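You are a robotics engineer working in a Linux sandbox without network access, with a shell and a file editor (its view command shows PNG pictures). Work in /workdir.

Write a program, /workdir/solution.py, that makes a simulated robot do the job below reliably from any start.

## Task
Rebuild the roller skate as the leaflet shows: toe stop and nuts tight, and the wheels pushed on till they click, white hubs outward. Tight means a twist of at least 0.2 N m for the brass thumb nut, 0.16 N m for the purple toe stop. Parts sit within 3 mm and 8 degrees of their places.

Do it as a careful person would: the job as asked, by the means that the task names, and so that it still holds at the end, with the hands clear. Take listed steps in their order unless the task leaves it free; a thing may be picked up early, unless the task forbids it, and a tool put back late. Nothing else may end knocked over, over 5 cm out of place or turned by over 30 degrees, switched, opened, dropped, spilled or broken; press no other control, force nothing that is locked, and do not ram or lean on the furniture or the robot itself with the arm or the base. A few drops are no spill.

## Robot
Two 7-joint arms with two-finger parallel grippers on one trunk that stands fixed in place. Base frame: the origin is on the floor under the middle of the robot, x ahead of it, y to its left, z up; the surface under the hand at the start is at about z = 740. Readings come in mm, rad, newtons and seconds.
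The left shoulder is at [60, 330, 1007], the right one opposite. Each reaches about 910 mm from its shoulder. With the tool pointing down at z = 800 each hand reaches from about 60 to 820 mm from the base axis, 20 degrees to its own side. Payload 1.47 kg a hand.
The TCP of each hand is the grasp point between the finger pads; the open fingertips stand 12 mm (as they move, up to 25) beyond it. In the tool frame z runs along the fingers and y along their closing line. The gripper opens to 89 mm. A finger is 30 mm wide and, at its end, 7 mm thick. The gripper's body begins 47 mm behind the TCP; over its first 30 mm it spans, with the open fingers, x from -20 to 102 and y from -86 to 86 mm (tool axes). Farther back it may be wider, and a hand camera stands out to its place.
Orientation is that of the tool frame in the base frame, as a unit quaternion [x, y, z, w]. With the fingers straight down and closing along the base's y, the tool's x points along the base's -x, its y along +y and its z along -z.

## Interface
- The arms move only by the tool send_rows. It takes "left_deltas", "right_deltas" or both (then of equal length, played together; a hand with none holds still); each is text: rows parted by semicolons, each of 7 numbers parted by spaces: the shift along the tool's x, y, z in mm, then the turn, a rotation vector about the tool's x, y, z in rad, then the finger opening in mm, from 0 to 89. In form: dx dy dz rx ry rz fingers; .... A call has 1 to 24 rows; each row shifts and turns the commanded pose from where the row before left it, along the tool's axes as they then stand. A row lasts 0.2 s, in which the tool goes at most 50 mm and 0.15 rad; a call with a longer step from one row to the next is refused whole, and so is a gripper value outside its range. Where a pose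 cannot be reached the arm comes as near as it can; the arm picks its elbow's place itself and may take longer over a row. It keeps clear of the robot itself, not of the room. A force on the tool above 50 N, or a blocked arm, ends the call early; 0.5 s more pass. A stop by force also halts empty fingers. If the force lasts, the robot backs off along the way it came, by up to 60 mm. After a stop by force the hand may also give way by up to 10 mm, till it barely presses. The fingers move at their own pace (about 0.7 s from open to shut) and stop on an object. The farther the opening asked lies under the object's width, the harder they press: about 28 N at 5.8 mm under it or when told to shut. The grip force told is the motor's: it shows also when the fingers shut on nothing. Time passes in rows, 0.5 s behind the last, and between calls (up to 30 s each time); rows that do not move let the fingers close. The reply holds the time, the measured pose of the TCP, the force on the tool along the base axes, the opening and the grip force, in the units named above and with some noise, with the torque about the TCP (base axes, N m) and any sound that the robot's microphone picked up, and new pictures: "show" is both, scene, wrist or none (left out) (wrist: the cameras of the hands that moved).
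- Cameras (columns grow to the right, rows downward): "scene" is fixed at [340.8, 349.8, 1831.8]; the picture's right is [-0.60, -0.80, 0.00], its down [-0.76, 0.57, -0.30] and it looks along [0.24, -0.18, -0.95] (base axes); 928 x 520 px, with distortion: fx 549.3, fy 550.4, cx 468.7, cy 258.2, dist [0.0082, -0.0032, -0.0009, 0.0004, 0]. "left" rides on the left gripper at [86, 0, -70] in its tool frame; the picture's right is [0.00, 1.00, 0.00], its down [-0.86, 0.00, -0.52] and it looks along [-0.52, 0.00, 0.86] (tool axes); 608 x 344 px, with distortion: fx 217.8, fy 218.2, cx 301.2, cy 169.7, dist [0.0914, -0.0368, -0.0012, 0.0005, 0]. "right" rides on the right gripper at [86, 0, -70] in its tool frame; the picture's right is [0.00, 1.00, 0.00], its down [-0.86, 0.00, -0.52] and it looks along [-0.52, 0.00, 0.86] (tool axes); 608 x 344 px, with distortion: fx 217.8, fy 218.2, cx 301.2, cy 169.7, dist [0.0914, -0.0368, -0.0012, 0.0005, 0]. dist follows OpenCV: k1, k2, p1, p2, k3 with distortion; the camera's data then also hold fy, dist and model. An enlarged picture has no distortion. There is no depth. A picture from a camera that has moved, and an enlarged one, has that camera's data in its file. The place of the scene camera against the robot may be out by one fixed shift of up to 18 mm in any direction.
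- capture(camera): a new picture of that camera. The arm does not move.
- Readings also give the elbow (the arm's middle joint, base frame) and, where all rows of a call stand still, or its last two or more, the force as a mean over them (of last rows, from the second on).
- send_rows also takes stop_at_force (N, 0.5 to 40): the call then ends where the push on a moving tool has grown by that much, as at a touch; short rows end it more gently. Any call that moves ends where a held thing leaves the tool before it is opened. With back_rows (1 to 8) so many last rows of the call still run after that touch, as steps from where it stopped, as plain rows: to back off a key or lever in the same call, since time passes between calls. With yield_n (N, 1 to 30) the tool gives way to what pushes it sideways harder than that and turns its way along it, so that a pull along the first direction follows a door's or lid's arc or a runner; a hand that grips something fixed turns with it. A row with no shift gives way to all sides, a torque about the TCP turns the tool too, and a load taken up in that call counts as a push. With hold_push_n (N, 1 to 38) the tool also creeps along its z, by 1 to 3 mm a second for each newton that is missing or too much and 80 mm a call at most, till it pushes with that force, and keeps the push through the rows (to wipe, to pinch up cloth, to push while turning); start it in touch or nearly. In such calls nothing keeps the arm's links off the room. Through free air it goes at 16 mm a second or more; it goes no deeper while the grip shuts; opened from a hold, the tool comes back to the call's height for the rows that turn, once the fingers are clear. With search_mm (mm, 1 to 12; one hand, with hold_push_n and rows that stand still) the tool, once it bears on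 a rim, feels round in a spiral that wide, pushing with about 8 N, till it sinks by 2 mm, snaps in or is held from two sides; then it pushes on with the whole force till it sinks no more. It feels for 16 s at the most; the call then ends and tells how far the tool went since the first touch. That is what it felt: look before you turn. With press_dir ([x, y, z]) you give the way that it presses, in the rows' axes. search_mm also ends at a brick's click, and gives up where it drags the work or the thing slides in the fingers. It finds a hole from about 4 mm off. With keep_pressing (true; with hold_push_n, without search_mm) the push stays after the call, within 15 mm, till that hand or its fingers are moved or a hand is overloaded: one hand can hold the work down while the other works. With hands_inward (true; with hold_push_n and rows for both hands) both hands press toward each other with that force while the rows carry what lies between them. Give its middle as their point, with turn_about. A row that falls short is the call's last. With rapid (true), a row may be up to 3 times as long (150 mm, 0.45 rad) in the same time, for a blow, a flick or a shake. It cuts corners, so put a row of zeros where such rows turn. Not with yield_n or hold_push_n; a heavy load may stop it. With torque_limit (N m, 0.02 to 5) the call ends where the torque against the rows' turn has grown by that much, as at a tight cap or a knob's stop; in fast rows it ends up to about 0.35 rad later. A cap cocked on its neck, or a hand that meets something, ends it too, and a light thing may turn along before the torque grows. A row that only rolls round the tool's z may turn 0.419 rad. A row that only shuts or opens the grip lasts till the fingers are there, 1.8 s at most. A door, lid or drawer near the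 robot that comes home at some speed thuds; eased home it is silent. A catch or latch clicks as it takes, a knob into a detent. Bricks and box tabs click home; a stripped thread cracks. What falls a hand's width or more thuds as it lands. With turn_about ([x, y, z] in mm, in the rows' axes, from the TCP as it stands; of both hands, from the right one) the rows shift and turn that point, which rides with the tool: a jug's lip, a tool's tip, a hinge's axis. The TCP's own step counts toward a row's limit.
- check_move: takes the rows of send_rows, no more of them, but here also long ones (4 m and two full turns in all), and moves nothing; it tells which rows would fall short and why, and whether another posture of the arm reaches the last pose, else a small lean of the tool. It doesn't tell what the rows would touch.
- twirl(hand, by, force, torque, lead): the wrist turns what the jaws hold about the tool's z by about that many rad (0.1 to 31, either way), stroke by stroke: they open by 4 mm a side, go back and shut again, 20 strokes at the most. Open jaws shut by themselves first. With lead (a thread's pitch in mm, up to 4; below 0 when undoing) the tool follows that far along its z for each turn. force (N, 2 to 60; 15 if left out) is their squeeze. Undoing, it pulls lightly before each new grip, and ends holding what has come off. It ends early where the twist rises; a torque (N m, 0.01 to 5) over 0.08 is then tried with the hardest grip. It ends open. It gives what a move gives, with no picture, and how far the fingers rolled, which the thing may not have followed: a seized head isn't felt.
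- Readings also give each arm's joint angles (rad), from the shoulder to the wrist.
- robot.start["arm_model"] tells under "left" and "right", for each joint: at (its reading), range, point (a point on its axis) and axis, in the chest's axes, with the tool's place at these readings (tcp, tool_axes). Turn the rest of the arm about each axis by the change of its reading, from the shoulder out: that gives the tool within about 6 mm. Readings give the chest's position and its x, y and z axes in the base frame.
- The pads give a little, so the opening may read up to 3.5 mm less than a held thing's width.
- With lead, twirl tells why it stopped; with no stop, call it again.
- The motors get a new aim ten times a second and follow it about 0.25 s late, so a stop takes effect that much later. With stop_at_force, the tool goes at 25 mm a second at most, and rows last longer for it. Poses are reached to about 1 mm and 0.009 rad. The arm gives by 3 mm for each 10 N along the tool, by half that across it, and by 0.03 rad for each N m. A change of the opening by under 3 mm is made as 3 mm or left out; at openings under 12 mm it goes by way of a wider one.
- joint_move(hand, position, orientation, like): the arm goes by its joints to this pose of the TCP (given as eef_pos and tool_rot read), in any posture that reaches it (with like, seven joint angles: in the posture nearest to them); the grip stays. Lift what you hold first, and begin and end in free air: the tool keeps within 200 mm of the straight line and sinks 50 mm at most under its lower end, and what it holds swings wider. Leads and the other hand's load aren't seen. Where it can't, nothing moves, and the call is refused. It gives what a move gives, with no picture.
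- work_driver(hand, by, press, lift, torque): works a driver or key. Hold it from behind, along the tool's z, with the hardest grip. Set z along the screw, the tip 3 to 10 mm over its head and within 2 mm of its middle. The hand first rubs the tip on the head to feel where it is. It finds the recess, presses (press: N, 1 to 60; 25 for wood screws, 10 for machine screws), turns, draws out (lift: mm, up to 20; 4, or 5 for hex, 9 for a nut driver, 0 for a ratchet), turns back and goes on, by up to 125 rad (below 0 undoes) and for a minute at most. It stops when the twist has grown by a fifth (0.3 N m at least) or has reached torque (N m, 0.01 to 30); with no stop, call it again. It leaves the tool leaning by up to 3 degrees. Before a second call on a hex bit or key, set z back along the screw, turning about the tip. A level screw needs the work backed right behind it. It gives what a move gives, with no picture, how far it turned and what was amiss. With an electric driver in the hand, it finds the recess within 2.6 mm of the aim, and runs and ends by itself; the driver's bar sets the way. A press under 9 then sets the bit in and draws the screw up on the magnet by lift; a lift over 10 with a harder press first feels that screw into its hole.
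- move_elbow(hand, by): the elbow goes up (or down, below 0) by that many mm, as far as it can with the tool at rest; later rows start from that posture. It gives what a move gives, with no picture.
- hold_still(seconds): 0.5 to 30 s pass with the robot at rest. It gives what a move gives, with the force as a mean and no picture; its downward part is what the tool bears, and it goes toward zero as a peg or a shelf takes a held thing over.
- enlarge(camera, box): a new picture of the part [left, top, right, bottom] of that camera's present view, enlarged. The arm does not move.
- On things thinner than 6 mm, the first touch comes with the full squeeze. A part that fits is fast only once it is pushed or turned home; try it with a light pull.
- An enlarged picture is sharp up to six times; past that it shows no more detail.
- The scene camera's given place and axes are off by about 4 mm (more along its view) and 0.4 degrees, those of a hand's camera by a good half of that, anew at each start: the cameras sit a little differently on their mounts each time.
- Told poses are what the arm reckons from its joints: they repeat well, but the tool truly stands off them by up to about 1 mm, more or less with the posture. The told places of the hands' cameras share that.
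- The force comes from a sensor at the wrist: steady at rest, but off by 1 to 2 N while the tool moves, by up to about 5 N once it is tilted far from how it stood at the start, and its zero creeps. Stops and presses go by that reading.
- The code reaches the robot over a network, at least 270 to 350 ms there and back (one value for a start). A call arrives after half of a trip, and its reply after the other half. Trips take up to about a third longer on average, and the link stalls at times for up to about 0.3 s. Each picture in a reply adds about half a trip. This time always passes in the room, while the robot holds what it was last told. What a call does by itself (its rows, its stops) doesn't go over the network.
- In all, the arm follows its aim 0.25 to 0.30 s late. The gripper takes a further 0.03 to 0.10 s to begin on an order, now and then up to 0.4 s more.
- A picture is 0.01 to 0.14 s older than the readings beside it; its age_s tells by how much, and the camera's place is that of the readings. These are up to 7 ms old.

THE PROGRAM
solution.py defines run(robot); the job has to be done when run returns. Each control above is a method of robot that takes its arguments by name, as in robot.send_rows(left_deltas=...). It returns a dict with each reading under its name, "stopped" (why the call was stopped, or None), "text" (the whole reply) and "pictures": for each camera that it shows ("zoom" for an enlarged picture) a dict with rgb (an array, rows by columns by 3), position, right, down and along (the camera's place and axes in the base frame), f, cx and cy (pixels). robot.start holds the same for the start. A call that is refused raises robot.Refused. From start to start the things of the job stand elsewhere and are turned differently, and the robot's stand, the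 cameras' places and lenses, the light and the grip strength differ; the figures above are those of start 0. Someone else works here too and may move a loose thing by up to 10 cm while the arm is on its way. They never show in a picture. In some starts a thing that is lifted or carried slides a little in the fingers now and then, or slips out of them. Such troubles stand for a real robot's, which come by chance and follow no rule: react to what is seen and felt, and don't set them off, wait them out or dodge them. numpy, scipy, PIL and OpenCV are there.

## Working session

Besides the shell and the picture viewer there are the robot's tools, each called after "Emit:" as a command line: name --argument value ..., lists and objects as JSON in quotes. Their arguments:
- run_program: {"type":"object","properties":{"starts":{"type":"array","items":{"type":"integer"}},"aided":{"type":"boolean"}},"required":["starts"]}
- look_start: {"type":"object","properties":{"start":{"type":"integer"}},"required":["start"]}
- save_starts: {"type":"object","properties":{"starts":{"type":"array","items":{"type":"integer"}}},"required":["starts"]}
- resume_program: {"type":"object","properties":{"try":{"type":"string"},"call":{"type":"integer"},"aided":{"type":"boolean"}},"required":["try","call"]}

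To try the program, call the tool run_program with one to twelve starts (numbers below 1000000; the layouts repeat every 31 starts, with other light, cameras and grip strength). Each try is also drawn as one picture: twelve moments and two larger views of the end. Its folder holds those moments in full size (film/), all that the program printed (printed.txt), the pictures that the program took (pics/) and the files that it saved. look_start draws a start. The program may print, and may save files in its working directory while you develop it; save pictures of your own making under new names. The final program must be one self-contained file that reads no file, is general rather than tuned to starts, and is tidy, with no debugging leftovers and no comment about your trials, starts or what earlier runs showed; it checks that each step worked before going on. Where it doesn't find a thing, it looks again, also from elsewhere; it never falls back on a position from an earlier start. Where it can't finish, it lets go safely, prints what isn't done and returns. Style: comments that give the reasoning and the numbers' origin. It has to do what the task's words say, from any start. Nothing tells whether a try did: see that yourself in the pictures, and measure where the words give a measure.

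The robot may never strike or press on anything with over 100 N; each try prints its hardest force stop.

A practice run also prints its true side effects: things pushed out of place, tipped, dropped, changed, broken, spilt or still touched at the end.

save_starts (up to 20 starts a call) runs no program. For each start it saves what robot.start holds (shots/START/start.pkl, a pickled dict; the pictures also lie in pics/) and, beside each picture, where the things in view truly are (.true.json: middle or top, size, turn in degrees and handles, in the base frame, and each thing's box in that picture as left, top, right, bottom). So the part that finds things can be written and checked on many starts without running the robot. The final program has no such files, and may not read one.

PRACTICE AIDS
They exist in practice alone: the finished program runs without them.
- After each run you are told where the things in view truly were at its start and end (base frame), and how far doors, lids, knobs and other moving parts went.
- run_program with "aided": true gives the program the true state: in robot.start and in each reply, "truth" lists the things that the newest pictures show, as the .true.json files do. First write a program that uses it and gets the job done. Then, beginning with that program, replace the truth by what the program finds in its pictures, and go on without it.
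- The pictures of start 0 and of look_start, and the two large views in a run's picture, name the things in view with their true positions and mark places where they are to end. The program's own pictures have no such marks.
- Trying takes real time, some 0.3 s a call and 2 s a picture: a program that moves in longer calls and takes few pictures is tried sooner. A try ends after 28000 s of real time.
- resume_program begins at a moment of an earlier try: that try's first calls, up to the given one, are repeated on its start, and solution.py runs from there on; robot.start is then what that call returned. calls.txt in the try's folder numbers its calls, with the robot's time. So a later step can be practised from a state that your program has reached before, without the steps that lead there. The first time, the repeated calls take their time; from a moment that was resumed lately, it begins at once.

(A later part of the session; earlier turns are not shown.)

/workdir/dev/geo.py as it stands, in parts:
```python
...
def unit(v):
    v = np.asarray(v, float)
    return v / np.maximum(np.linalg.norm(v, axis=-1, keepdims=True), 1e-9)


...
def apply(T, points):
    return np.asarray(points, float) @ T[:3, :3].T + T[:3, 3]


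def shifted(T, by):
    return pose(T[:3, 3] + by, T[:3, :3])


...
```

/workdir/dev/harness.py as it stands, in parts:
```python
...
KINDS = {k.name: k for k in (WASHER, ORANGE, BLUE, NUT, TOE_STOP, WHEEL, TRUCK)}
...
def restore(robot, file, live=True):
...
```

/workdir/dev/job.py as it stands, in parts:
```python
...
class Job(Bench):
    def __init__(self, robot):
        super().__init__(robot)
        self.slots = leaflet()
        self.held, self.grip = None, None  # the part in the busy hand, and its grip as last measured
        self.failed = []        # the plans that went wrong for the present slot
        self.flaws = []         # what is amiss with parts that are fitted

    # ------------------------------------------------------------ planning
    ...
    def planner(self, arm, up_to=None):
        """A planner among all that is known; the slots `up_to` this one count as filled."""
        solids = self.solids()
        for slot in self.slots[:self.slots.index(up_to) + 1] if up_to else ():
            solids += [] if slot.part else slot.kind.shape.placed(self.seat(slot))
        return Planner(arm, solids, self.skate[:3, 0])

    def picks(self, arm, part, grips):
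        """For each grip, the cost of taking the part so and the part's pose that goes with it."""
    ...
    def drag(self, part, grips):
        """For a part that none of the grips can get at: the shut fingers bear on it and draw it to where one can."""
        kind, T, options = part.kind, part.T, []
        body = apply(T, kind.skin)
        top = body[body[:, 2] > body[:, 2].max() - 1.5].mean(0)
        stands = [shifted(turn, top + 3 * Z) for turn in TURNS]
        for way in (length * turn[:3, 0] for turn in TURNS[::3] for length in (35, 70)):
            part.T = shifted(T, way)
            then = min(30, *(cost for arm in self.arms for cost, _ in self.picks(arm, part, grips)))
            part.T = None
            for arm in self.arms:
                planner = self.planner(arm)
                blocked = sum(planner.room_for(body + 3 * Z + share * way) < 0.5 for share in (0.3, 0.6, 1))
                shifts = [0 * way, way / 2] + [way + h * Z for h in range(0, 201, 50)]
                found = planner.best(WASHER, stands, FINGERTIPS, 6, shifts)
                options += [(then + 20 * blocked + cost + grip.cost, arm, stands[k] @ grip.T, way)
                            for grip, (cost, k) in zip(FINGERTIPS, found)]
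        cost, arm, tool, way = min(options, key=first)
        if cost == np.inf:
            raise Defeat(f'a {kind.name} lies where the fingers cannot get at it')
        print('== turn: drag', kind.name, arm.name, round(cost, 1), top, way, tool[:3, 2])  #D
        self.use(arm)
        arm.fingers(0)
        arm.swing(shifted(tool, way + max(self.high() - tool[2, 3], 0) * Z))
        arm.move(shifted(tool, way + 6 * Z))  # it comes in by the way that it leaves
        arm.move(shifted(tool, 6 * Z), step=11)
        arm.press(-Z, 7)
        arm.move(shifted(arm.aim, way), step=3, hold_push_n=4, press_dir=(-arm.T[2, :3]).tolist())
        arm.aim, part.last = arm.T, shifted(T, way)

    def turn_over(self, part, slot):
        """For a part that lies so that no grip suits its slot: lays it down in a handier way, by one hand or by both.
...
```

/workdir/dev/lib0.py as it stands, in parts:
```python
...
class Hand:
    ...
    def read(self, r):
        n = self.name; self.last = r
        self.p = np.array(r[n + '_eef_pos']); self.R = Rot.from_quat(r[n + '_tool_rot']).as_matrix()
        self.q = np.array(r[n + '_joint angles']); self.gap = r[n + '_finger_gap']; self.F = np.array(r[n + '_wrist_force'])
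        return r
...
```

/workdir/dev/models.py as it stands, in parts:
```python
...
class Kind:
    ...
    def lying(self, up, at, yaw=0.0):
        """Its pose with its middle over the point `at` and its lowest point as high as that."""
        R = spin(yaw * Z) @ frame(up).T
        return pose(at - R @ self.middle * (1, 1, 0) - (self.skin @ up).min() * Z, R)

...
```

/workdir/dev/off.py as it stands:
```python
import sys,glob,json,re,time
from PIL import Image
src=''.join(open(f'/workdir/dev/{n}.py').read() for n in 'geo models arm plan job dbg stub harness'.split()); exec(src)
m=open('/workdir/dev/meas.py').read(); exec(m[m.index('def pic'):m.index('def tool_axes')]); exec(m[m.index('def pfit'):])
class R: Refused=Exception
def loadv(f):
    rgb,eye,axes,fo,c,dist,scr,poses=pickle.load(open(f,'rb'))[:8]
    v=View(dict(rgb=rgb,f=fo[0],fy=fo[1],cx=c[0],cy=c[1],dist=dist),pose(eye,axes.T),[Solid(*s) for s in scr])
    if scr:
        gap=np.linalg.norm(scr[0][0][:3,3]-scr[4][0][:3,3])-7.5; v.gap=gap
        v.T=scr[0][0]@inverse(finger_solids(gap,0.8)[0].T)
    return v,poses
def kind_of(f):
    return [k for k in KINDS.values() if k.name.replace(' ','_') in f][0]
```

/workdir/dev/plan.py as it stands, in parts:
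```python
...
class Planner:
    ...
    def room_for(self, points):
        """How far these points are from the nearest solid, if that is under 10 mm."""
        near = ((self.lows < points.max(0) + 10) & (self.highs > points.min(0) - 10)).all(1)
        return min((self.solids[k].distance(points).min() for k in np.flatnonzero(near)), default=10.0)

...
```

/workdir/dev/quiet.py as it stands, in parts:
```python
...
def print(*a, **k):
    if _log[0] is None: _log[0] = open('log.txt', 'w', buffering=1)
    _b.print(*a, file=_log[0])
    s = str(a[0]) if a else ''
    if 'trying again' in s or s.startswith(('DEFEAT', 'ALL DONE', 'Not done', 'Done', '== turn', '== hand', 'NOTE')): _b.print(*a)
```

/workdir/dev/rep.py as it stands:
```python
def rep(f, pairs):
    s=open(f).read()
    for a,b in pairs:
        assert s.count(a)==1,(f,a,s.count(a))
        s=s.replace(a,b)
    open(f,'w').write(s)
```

```bash
cd /workdir/dev; python3 - <<'EOF'
from rep import rep
rep('job.py',[("""        self.failed = []        # the plans that went wrong for the present slot
""","""        self.failed = []        # the plans that went wrong for the present slot
        self.drags = []         # from where, and which way, parts have been dragged
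"""),
("""            then = min(30, *(cost for arm in self.arms for cost, _ in self.picks(arm, part, grips)))
            part.T = None
""","""            then = min(30, *(cost for arm in self.arms for cost, _ in self.picks(arm, part, grips)))
            then += 40 * sum(np.linalg.norm(at - top) < 10 and to @ unit(way) > 0.8 for at, to in self.drags)  # in vain
            part.T = None
"""),
("""        arm.aim, part.last = arm.T, shifted(T, way)
""","""        arm.aim, part.last = arm.T, shifted(T, way)
        self.drags.append((top, unit(way)))
""")])
EOF
cat > t54.py <<'EOF'
exec(open('/workdir/dev/off.py').read())
import random
class Stop(Exception): pass
def stop(*a): raise Stop
cases=[l.split() for l in open('/tmp/m1.txt') if l.startswith('    ')][int(sys.argv[1])::2]
lines=[l for l in open('/tmp/m1.txt') if l.startswith('    ')][int(sys.argv[1])::2]
for l in lines:
    m=re.match(r'\s+(.*) (start\d+) (\d+) \[(.*?)\] \[(.*?)\]',l); kind=KINDS[m[1]]; k=int(m[3]); at=np.array(m[4].split(),float); up=np.array(m[5].split(),float)
    cks=sorted(glob.glob(f'/workdir/runs/053_{m[2]}/ck*.pkl'),key=lambda f:int(f.split('ck')[-1][:-4]))
    job=restore(R(),cks[k],live=False); job.take=stop; job.use=stop; slot=job.slots[k]
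    part=min([p for p in job.parts if p.kind is kind and not p.slot],key=lambda p:np.linalg.norm(p.T[:3,3]-at)); part.T=None
    rng=random.Random(0)
    for _ in range(100):
        T=kind.lying(up,at,rng.uniform(0,6.3))
        if job.planner(job.arms[0]).room_for(apply(T,kind.skin)+0.6*Z)>-0.5: break
    part.T=T; t0=time.time(); print(l.strip(),end=' ')
    try: job.turn_over(part,slot)
    except Stop: pass
    except Defeat as e: print('DEFEAT')
    sys.stdout.flush()
EOF
export OMP_NUM_THREADS=1 OPENBLAS_NUM_THREADS=1; timeout 570 python3 t54.py 0 > /tmp/d0.txt 2>&1 & timeout 570 python3 t54.py 1 > /tmp/d1.txt 2>&1; wait; cat /tmp/d0.txt /tmp/d1.txt | sed 's/  */ /g; s/== turn//' | cut -c1-170
```

```text
steel washer start45 10 [728. 3. 740.] [0. 0. 1.] : drag steel washer right 6.5 [728. 3. 744.62] [30.31 17.5 0. ] [ 0.24 0.66 -0.71]
steel washer start44 10 [668. 34. 740.] [0. 0. 1.] DEFEAT
steel washer start46 2 [ 691. -132. 750.] [0. 0. 1.] : drag steel washer right 3.7 [ 691. -132. 754.62] [35. 60.62 0. ] [ 0.4 -0.14 -0.91]
blue cushion start44 8 [649. 30. 740.] [1. 0. 0.] : drag blue cushion right 8.7 [649. 30. 763.62] [-70. 0. 0.] [ 0.39 0.42 -0.82]
blue cushion start44 7 [770. 229. 740.] [1. 0. 0.]  over blue cushion: left cost 15.63 w 24.7 z [ 0.29 -0.41 -0.87] 
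blue cushion start54 7 [650. 190. 740.] [1. 0. 0.] : drag blue cushion left 11.7 [650. 190. 763.62] [-60.62 -35. 0. ] [ 0.56 -0.13 -0.82]
blue cushion start44 7 [791. 203. 740.] [1. 0. 0.]  over blue cushion: left cost 15.92 w 24.7 z [ 0.29 -0.41 -0.87] 
blue cushion start44 8 [668. 28. 740.] [1. 0. 0.] : drag blue cushion right 34.6 [668. 28. 763.62] [30.31 17.5 0. ] [ 0.01 0.67 -0.74]
blue cushion start45 8 [657. 32. 740.] [1. 0. 0.]  over blue cushion: left cost 23.76 w 11.0 z [ 0.41 0.29 -0.87] 
blue cushion start47 7 [719. 34. 740.] [1. 0. 0.] : drag blue cushion right 8.0 [719. 34. 763.62] [-35. -60.62 0. ] [ 0.24 0.62 -0.74]
blue cushion start44 7 [797. 19. 740.] [0. 0. 1.] : drag blue cushion right 5.4 [797. 19. 750.47] [ 17.5 -30.31 0. ] [ 0.45 0.54 -0.71]
brass thumb nut start54 11 [ 807. -312. 740.] [1. 0. 0.] : drag brass thumb nut right 7.8 [ 807. -312. 765.4] [ 0. 70. 0.] [ 0.42 0.07 -0.91]
brass thumb nut start45 11 [ 812. -168. 740.] [-0. -0. -1.] : drag brass thumb nut right 31.9 [ 812. -168. 750.7] [ -0. -35. 0.] [ 0.42 0.07 -0.91]
brass thumb nut start42 11 [760. -7. 740.] [-0. -0. -1.] : drag brass thumb nut right 7.8 [760. -7. 750.7] [-60.62 -35. 0. ] [ 0.4 0.14 -0.91]
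brass thumb nut start54 11 [ 801. -214. 740.] [1. 0. 0.] : drag brass thumb nut right 7.6 [ 801. -214. 765.4] [ 0. 35. 0.] [ 0.42 0.07 -0.91]
brass thumb nut start45 12 [706. 9. 740.] [1. 0. 0.] : drag brass thumb nut right 8.9 [706. 9. 765.4] [-70. 0. 0.] [ 0.4 0.14 -0.91]
brass thumb nut start54 12 [710. -16. 740.] [-0. -0. -1.] : drag brass thumb nut left 6.1 [710. -16. 750.7] [-60.62 -35. 0. ] [ 0.42 0.07 -0.91]
brass thumb nut start45 12 [676. -6. 740.] [1. 0. 0.]  over brass thumb nut: right cost 26.54 w 11.0 z [ 0.28 0.2 -0.94] 
brass thumb nut start44 11 [849. -31. 740.] [-0. -0. -1.] : drag brass thumb nut right 33.9 [849. -31. 750.7] [-35. -60.62 0. ] [ 0.61 0.35 -0.71]
brass thumb nut start20 12 [ 835. -126. 740.] [1. 0. 0.]  over brass thumb nut: right cost 25.05 w 11.0 z [ 0.53 0.37 -0.77] 
steel washer start46 2 [ 737. -252. 750.] [0. 0. 1.] : drag steel washer right 2.5 [ 737. -252. 754.62] [ 17.5 -30.31 0. ] [ 0.32 -0.27 -0.91]
steel washer start45 9 [693. 204. 740.] [0. 0. 1.] : drag steel washer left 5.5 [693. 204. 744.62] [70. 0. 0.] [ 0.12 -0.7 -0.71]
blue cushion start54 7 [ 789. -204. 740.] [1. 0. 0.] : drag blue cushion right 7.9 [ 789. -204. 763.62] [ 17.5 -30.31 0. ] [ 0.42 0.07 -0.91]
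blue cushion start47 7 [784. -39. 740.] [1. 0. 0.] : drag blue cushion right 9.5 [784. -39. 763.62] [ 0. 35. 0.] [ 0.35 0.61 -0.71]
blue cushion start54 8 [707. -64. 740.] [1. 0. 0.] : drag blue cushion right 5.6 [707. -64. 763.62] [-60.62 35. 0. ] [ 0.21 0.37 -0.91]
blue cushion start20 7 [821. -7. 740.] [1. 0. 0.]  over blue cushion: right cost 24.02 w 11.0 z [ 0.53 0.37 -0.77] 
blue cushion start45 8 [694. 2. 740.] [1. 0. 0.] : drag blue cushion right 7.0 [694. 2. 763.62] [-70. 0. 0.] [ 0.37 0.21 -0.91]
blue cushion start20 7 [862. 3. 740.] [0. 0. 1.] DEFEAT
blue cushion start44 8 [687. 34. 740.] [0. 0. 1.] : drag blue cushion right 34.8 [687. 34. 750.47] [35. 0. 0.] [ 0.13 0.66 -0.74]
blue cushion start45 7 [792. 21. 740.] [1. 0. 0.] : drag blue cushion right 10.5 [792. 21. 763.62] [ -0. -35. 0.] [ 0.53 0.22 -0.82]
blue cushion start45 8 [697. -7. 740.] [1. 0. 0.] : drag blue cushion right 10.2 [697. -7. 763.62] [-35. 0. 0.] [ 0.32 0.27 -0.91]
brass thumb nut start47 12 [796. -57. 740.] [-0. -0. -1.] : drag brass thumb nut right 32.4 [796. -57. 750.7] [-17.5 30.31 0. ] [ 0.39 0.42 -0.82]
brass thumb nut start47 11 [807. -50. 740.] [-0. -0. -1.] : drag brass thumb nut right 32.4 [807. -50. 750.7] [-35. 60.62 0. ] [ 0.49 0.31 -0.82]
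brass thumb nut start42 12 [706. 16. 740.] [-0. -0. -1.] : drag brass thumb nut left 7.0 [706. 16. 750.7] [-60.62 -35. 0. ] [ 0.53 0.22 -0.82]
brass thumb nut start20 11 [823. -32. 740.] [1. 0. 0.]  over brass thumb nut: right cost 25.62 w 11.0 z [ 0.53 0.37 -0.77] 
brass thumb nut start54 11 [822. 188. 740.] [1. 0. 0.] : drag brass thumb nut left 8.0 [822. 188. 765.4] [-30.31 17.5 0. ] [ 0.45 -0.54 -0.71]
brass thumb nut start54 11 [728. 203. 740.] [1. 0. 0.]  over brass thumb nut: left cost 18.40 w 26.0 z [ 0.2 -0.28 -0.94] 
brass thumb nut start47 11 [822. -46. 740.] [-0. -0. -1.] : drag brass thumb nut right 32.6 [822. -46. 750.7] [-30.31 -17.5 0. ] [ 0.58 0.03 -0.82]
brass thumb nut start44 11 [829. -84. 740.] [-0. -0. -1.] : drag brass thumb nut right 32.6 [829. -84. 750.7] [-17.5 -30.31 0. ] [ 0.46 0.35 -0.82]
brass thumb nut start54 12 [699. -60. 740.] [-0. -0. -1.] : drag brass thumb nut right 5.8 [699. -60. 750.7] [-70. 0. 0.] [ 0.06 0.07 -1. ]
```

```bash
cd /workdir/dev; ls; cat mk.sh; cat final.sh; awk 'length>120' head.py geo.py models.py arm.py plan.py job.py run.py; wc -l head.py geo.py models.py arm.py plan.py job.py run.py
```

```text
arm.py
bak1
bak2
bak3
bak4
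bak5
bak6
bak7
bak8
brief.sh
cal.py
dbg.py
e1.py
e10.py
e11.py
e12.py
e13.py
e14.py
e15.py
e16.py
e17.py
e18.py
e19.py
e2.py
e20.py
e21.py
e3.py
e4.py
e5.py
e6.py
e7.py
e8.py
e9.py
ex.py
final.sh
final_v1.py
geo.py
harness.py
head.py
job.py
job_old.py
lib0.py
main.py
meas.py
mk.sh
models.py
off.py
plan.py
quiet.py
rep.py
run.py
sheet.py
stub.py
t1.py
t11.py
t12.py
t13.py
t14.py
t15.py
t16.py
t17.py
t18.py
t19.py
t2.py
t20.py
t21.py
t22.py
t23.py
t24.py
t25.py
t26.py
t27.py
t28.py
t29.py
t3.py
t30.py
t31.py
t32.py
t33.py
t34.py
t35.py
t36.py
t37.py
t38.py
t39.py
t4.py
t40.py
t41.py
t42.py
t43.py
t44.py
t45.py
t46.py
t47.py
t48.py
t49.py
t5.py
t50.py
t51.py
t52.py
t53.py
t54.py
t6.py
t7.py
t8.py
t9.py
tri.py
#!/bin/bash
# mk.sh main [resume-file]
cd /workdir/dev
{ cat geo.py models.py arm.py plan.py job.py $EXTRA dbg.py quiet.py stub.py harness.py $1.py; echo "RESUME = '$2'"; echo "COUNT = ${3:-99}"; } > ../solution.py
python3 -m py_compile ../solution.py
#!/bin/bash
# final.sh [out] : the tidy build
cd /workdir/dev
cat head.py geo.py models.py arm.py plan.py job.py run.py | grep -v '#D$' > ${1:-../solution.py}
python3 -m py_compile ${1:-../solution.py}
        print('calib', self.name, round(score, 2), (self.T[:3, 3] - T[:3, 3]) @ self.T[:3, :3]); save_fit('pads', view, [(shape, T)])  #D
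            print('skate', round(score, 2), T[:3, 3], deg(T)); [save_fit('skate', v, [(SKATE, T)], f'{score:.2f}') for v in views]  #D
            print('board', side, round(score, 2), T[:3, 3], deg(T)); save_fit('board', view, [(whole, T)], f'{score:.2f}')  #D
        print('  wide', kind.name, point, [(p[0][0][:3, 3].round()).tolist() for p in places if p[0]]); save_fit('wide ' + kind.name, wide, [])  #D
            print('  stray', round(score, 2), T[:3, 3], T[2, :3]); save_fit('stray ' + kind.name, view, [(kind.shape, T)], f'{score:.2f}')  #D
        print('  two looks', round(score, 2), T[:3, 3], T[2, :3], 'leaning', round(leaning[0], 2), leaning[1][:3, 3], leaning[1][2, :3])  #D
        print('  pick', kind.name, round(score, 2), T is not None and (T[:3, 3], T[:3, 3] - plan.pick[:3, 3], deg(T @ inverse(plan.pick)))); save_fit('pick ' + kind.name, view, [(kind.shape, T)] if score else [], f'{score:.2f}')  #D
        print(f'== turn over {kind.name}: {plan.arm.name} cost {cost:.2f} w {plan.grip.width} z {(plan.pick @ plan.grip.T)[:3, 2]}', passing[1][:3, 3] if passing else '', 'fit' if then else '')  #D
        print('  held', round(score, 2), (inverse(guess) @ T)[:3, 3], deg(inverse(guess) @ T), 'slid', round(slid[0], 2), (inverse(guess) @ slid[1])[:3, 3], deg(inverse(guess) @ slid[1]))  #D
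        print('  host', round(host_score, 2), seat[:3, 3] - self.seat(slot)[:3, 3], 'pin', round(pin_score, 2), pin[:3, 3] - seat[:3, 3]); save_fit('sight ' + slot.name, view, [(kind.shape, T), (shape, host, screens), (slot.pin, pin, screens)], f'{host_score:.2f} {pin_score:.2f}')  #D
                print('  stroke', round(height, 2), bool(stopped), round(math.degrees(angle)), (inverse(seat) @ arm.T @ inverse(grip))[:3, 3], 'F', arm.force, arm.gap)  #D
        print('  seated', round(score, 2), (inverse(seat) @ T)[:3, 3], deg(inverse(seat) @ T)); save_fit('seated ' + slot.name, view, [(kind.shape, T, screens)], f'{score:.2f}')  #D
            print(f'== {slot.name}: {plan.arm.name} cost {plan.cost:.2f} from {part.T[:3, 3]} z {(plan.pick @ plan.grip.T)[:3, 2]} -> {(self.seat(slot) @ plan.place @ plan.grip.T)[:3, 2]} arc {math.degrees(plan.arc):.0f}')  #D
                    print('  inspect', slot.name, round(score, 2), (inverse(slot.part.T) @ T)[:3, 3]); save_fit('inspect', view, [(WHEEL.shape, T)], f'{score:.2f}')  #D
     8 head.py
   379 geo.py
   255 models.py
   182 arm.py
   253 plan.py
   815 job.py
    14 run.py
  1906 total
```

```bash
cd /workdir/dev; cat head.py plan.py
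```

```text
"""Rebuilds the roller skate in the leaflet's order: toe stop, washers, orange cushions, trucks, blue cushions,
washers, thumb nuts, wheels.

Things are measured by fitting the edges of simple models to the hand cameras' pictures. Each part is looked at
again just before it is gripped, is sighted together with its pin, slid on by feel, and checked in a picture once the
hand has let go. Threads are tightened against the wrist's torque reading; wheels are pushed till they click.
A part that has been moved or has slipped out is searched for, and turned over if it lies the wrong way.
"""


# ---------------------------------------------------------------- grips and places

Grip = collections.namedtuple('Grip', 'cost T width')  # T is the tool's pose in the part's frame


def tilted(azimuth, tilt):
    """Fingers down, then leaning by `tilt` toward the camera's side, which lies along `azimuth`."""
    return spin(azimuth * Z) @ np.diag([1.0, -1, -1]) @ spin(tilt * Y)


def pinch(cost, R, width, at=(0, 0, 0), past=0.0):
    """A grip with the fingertips some mm `past` the point `at`."""
    return Grip(cost, pose(at + (past - fingertip(width)) * R[:, 2], R), width)


def rim_grips(kind, low):
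    """Across a part that lies flat, with the fingers' lowest corner `low` mm over its underside.

    Leaning gives the reach that the far kingpin needs; at about 40 degrees the camera looks straight down.
    """
    return [pinch(((tilt - 38) / 25) ** 2, R, kind.width, (tilt / 7.5 - 6, 0, low - kind.height / 2) + 15 * R[:, 0])
            for tilt in range(0, 51, 10) for R in [tilted(0, rad(tilt))]]


def tread_grips():
    """Across the tread from the white side, so that the push runs through the middle of the pads."""
    return [pinch(((tilt - 55) / 40) ** 2, tilted(0, -rad(tilt)), WHEEL.width, past=18)
            for tilt in (45, 55, 65, 77, 90)]


def axle_grips(leans, rolls, past, out=31.5, width=TRUCK.width):
    """On either end of the truck's tube, where the fingers pass its block and ring. Shallow ones cost more."""
    return [pinch(((lean - 10) / 30) ** 2 + min((roll / 35) ** 2, 2) + 12 / past - 0.75,
                  spin(rad(roll) * Y) @ tilted(-end * math.pi / 2, rad(lean)), width,
                  AXLE + end * (out + min(abs(lean), 20) * past / 72) * Y, past)
            for end, lean, roll in itertools.product((-1, 1), leans, rolls)]


def all_round_grips(width, azimuth=0.0, past=0.0):
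    """Across a ring or cylinder from every side, a little past its axis."""
    return [pinch(3.0, R, width, past=max(past, 5 * abs(R[0, 2])))
            for tilt in range(-180, 180, 10) for R in [tilted(azimuth, rad(tilt))]]


def pivot_grips():
    """On the pivot of a truck that lies upside down, with the fingers' lowest corner just short of its block."""
    return [pinch(3.0, R, 7.2, (36, 0, -6) + min(tilt / 2, 13) * R[:, 0]) for tilt in range(0, 61, 15)
            for azimuth in range(0, 360, 20) for R in [spin(math.pi * X) @ tilted(rad(azimuth), rad(tilt))]]


def face_grips(kind):
    """On the flat faces of a round part that lies on its side; the shallow ones get over low things beside it."""
    return [pinch(5 - past / 8, np.c_[side * Y, -side * Z, -X], kind.height, past=past)
            for side in (-1, 1) for past in (3, -5)]


def poke(tilt, lean):
    """The shut fingers with their lowest edge on a point. Leaning sideways, the hand gets best under an overhang."""
    R = tilted(0, rad(tilt)) @ spin(rad(lean) * X)
    return pinch((tilt + abs(lean)) / 30, R, 0.0, R @ (np.sign(R[2].round(3)) * (15, 7.5, 0)))


# A washer stands free on its peg and overhangs its seat, so the fingers may reach below it. The others
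# lie on the board and come to lie on something wider. The toe stop's cone ends 11.5 mm up.
GRIPS = {WASHER: rim_grips(WASHER, -2.5), ORANGE: rim_grips(ORANGE, 2.7), BLUE: rim_grips(BLUE, 2.7),
         NUT: rim_grips(NUT, 2.7), TOE_STOP: rim_grips(TOE_STOP, 12), WHEEL: tread_grips(),
         TRUCK: axle_grips(range(-10, 31, 10), range(-40, 41, 10), 16)}
# For parts that have been moved or dropped: more grips that can fit them, and some that can only shift them.
ROLLS, LEANS = range(-180, 180, 10), range(-30, 46, 15)
MORE_GRIPS = {kind: grips + all_round_grips(kind.width) for kind, grips in GRIPS.items()}
MORE_GRIPS[WASHER] += rim_grips(WASHER, 1.2)
MORE_GRIPS[TRUCK] = axle_grips([0], ROLLS, 3) + axle_grips(LEANS, ROLLS, 8) + axle_grips(LEANS, ROLLS, 14)
ODD_GRIPS = {kind: face_grips(kind) for kind in GRIPS}
# A truck also by its pivot or bare axle; by the very tips, where axle or tube lie flat on the top; and by its ring.
ODD_GRIPS[TRUCK] = pivot_grips() + axle_grips((0, 15), ROLLS, 8, 52.5, 7.6)
ODD_GRIPS[TRUCK] += [grip for end in ((52.5, 7.6), ()) for grip in axle_grips([0], range(-180, 180, 5), 2, *end)]
ODD_GRIPS[TRUCK] += [grip for azimuth in (-20, 0, 20, 160, 180, 200) for grip in all_round_grips(29.2, rad(azimuth), 4)]
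FINGERTIPS = [poke(tilt, lean) for tilt in (5, 25, 45, 58) for lean in (-35, 0, 35)]
TURN_STEP = rad(10)
TURNS = [pose(R=spin(k * TURN_STEP * Z)) for k in range(36)]
OVER = pose(R=spin(math.pi * X))
# The twist (N m) is the task's; pitch and length are measured.
Thread = collections.namedtuple('Thread', 'twist pitch length')
THREADS = {NUT: Thread(0.2, 1.5, 8.7), TOE_STOP: Thread(0.16, 1.8, 7.3)}
SPREAD = 20.0   # how much wider than a part the fingers come at it
LET_GO = 11.0   # and how much wider they leave it, where there is less room


def drawn_back(kind, T):
    """The shift that frees open fingers at T, if one of them may lie under the part; else they just rise."""
    return -20 * T[:3, 2] * (kind is TRUCK or abs(T[2, 1]) > 0.3)


def turns_of(kind):
    """The turns about its own axis that leave a part as it was."""
    return TURNS[:1] if kind is TRUCK else TURNS


def ups_within_reach(grip):
    """Directions in a part's frame that can point up while this grip holds it over a top, the most upright first."""
    ups = [spin(rad(angle) * Y)[:, 2] for angle in sorted(range(-165, 181, 15), key=abs)]
    return [up for up in ups if grip.T[:3, 2] @ up < -0.6] or ups


def awkwardness(up):
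    """The cost of letting a part go with this direction up; from 30 degrees or less it still settles upright."""
    return (math.acos(min(up[2], 1)) / rad(15)) ** 2


class Part:
    """T is None while the part is in a hand or missing; it is then looked for from its `last` pose outward."""

    def __init__(self, kind, T):
        self.kind, self.T, self.last, self.slot = kind, T, T, None

    def solids(self):
        return self.kind.shape.placed(self.T)


class Slot:
    """A part's place on its `host` (the skate, or the truck in another slot), and the pin it slides onto.

    T is the seated part's pose on the host; it comes in along its own z and meets the pin `entry` mm before.
    """

    def __init__(self, name, kind, T, entry, host=None):
        self.name, self.kind, self.T, self.entry, self.host = f'{name} {kind.name}'.strip(), kind, T, entry, host
        self.part, self.fitter, self.fast = None, None, False  # fast: felt to be tight, or heard to click
        radius, flat = {TOE_STOP: (4.0, 3.0), WHEEL: (3.8, 3.0)}.get(kind, (4.87, 4.0))
        end = entry - kind.height / 2
        self.pin = Shape([post(radius, end - 11, end - 1.3), post(flat, end - 2, end, drawn=False)],
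                         [(0, 0, end, flat)])
        self.pin_end = np.array([0, 0, end])


def leaflet():
    """The slots in the leaflet's order. Within a step the far one comes first, while the way to it is free."""
    slots = [Slot('', TOE_STOP, pose((STUD_X, 0, BOSS_TOP + TOE_STOP.height / 2)), STUD_TOP - BOSS_TOP)]
    z = SEAT_TOP
    for layer, kind in (('lower ', WASHER), ('', ORANGE), ('', TRUCK), ('', BLUE), ('upper ', WASHER), ('', NUT)):
        for end, yaw in (('rear', 0), ('front', math.pi)):  # both pivots point away from the skate's middle
            slots.append(Slot(layer + end, kind, pose((KINGPIN_X[end], 0, z + kind.height / 2), spin(yaw * Z)),
                              KINGPIN_TOP - z))
        z += kind.height
    for truck in [s for s in slots if s.kind is TRUCK]:
        for side in (1, -1):
            T = pose((AXLE_X, side * (WHEEL_SEAT + WHEEL.height / 2), AXLE_Z), frame(side * Y))
            hand = 'left' if side * truck.T[1, 1] > 0 else 'right'
            slots.append(Slot(f'{truck.name.split()[0]} {hand}', WHEEL, T, AXLE_END - WHEEL_SEAT, truck))
    return slots


@functools.cache
def hand_points(narrow, wide):
    """Points on the hand with its fingers at two openings, and the room that each of them needs.

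    Errors are about 1 mm at the fingertips and grow toward the wrist, whose outline is known less well.
    """
    points = np.concatenate([skin(finger_solids(narrow)[::4], 7), skin(finger_solids(wide)[::4], 7),
                             skin(finger_solids(wide), 16), skin(HAND_BODY, 24)])
    return points, 1 + 0.06 * np.maximum(fingertip(wide) - 15 - points[:, 2], 0)


class Planner:
    """Rates tool poses for one arm among the given solids: the lower the better, inf if impossible."""

    def __init__(self, arm, solids, outward):
        self.arm, self.solids, self.outward = arm, solids, outward
        reach = np.array([np.abs(s.T[:3, :3]) @ s.half for s in solids])
        middles = np.array([s.T[:3, 3] for s in solids])
        self.lows, self.highs = middles - reach, middles + reach

    def strain(self, poses):
        """The cost of reaching each pose, and the elbow's and the wrist's place there."""
        chain = self.arm.chain
        q, miss = chain.solve(poses)
        joints = chain.forward(q)[1]
        spare = chain.length - np.linalg.norm(joints[:, 4] - chain.shoulder, axis=1)
        room = np.minimum(q - chain.low, chain.high - q).min(1)
        # The robot stalls when less than about 10 mm of stretch are left, and may flip a wrist that is straight.
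        cost = (30 / np.maximum(spare, 1)) ** 2 + (0.25 / np.maximum(room, 0.01)) ** 2
        cost += 0.04 / (q[:, 5] ** 2 + 0.03) + 0.2 * (q[:, [2, 4]] ** 2).sum(1)
        return np.where((miss < 1) & (spare > 15) & (room > 0.12), cost, np.inf), joints[:, 3:5]

    def crowding(self, T, limbs, hand, way):
        """The cost of how near the hand comes to things at T, and on the way there (a list of shifts)."""
        local, needs = hand
        points = apply(T, local)
        # What stands behind the kit (the leaflet, leaning back) is not measured: keep out of there if possible.
        beyond = ((points - T[:3, 3]) @ (self.outward - 0.4 * Z)).max()
        radii, needs = np.r_[np.zeros(len(local)), np.full(5, 65)], np.r_[needs, np.full(5, 12)]
        points, ample = np.r_[points, np.linspace(*limbs, 5)], (radii + 4 * needs)[:, None]
        room = 4.0  # in units of the need; more than this counts as ample
        for shift in way:
            # Only points that come near a solid's bounding box are worth measuring.
            lows, highs = points + shift - ample, points + shift + ample
            for k in np.flatnonzero(((self.lows < highs.max(0)) & (self.highs > lows.min(0))).all(1)):
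                near = np.flatnonzero(lows[:, 2] < self.highs[k, 2])
                near = near[((lows[near] < self.highs[k]) & (highs[near] > self.lows[k])).all(1)]
                if len(near):
                    gaps = self.solids[k].distance(points[near] + shift) - radii[near]
                    room = min(room, (gaps / needs[near]).min())
                if room <= 1:
                    return np.inf
        return 3 / room ** 2 + max(0, beyond - 35) / 25

    def room_for(self, points):
        """How far these points are from the nearest solid, if that is under 10 mm."""
        near = ((self.lows < points.max(0) + 10) & (self.highs > points.min(0) - 10)).all(1)
        return min((self.solids[k].distance(points).min() for k in np.flatnonzero(near)), default=10.0)

    def table(self, stands, grips):
        """The tool's poses for each grip on the part in each of its `stands`, with their strains and limbs."""
        poses = np.array(stands)[None] @ np.array([grip.T for grip in grips])[:, None]
        costs, limbs = np.full(poses.shape[:2], np.inf), np.zeros(poses.shape[:2] + (2, 3))
        down = poses[..., 2, 2] < 0.1  # no hand can come from below
        if down.any():
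            costs[down], limbs[down] = self.strain(poses[down])
        return zip(grips, poses, costs, limbs)

    def best(self, kind, stands, grips, spread, way, extra=0.0):
        """For each grip the cheapest stand, as (cost, its index). `way` must be free, and its end in reach."""
        ends, found = self.table([shifted(T, way[-1]) for T in stands], grips), []
        for (grip, poses, costs, limbs), (_, _, end_costs, _) in zip(self.table(stands, grips), ends):
            best, hand = (np.inf, 0), hand_points(grip.width + 6, grip.width + spread)
            costs = costs + 0.3 * end_costs + extra
            for k in costs.argsort():
                if costs[k] + 0.8 >= best[0]:  # crowding adds 0.2 at the least, and seldom under 0.8
                    break
                back = drawn_back(kind, poses[k])
                shifts = [np.zeros(3)] * bool(back.any()) + [back + shift for shift in way]
                best = min(best, (costs[k] + self.crowding(poses[k], limbs[k], hand, shifts), k))
            found.append(best)
        return found

    def widest(self, stands, grips, way):
        """For each grip the longest free arc round a thread, as (cost, its first stand's index, its angle)."""
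        found = []
        for grip, poses, costs, limbs in self.table(stands, grips):
            hand, middle, ends = hand_points(grip.width + 6, grip.width + LET_GO), costs.argmin(), []
            for direction in (1, -1):
                n = -1
                while n < 10:  # 100 degrees either way: the last joint then stays well inside its range
                    k = (middle + direction * (n + 1)) % len(poses)
                    if costs[k] > 1.2 or self.crowding(poses[k], limbs[k], hand, way) > 3:
                        break
                    n += 1
                ends.append(n)
            arc, within = sum(ends) * TURN_STEP, (middle + np.arange(-ends[1], ends[0] + 1)) % len(poses)
            found.append((6 / arc + 4 * costs[within].mean(), within[-1], arc) if arc > 0.8 else (np.inf, 0, 0.0))
        return found
```

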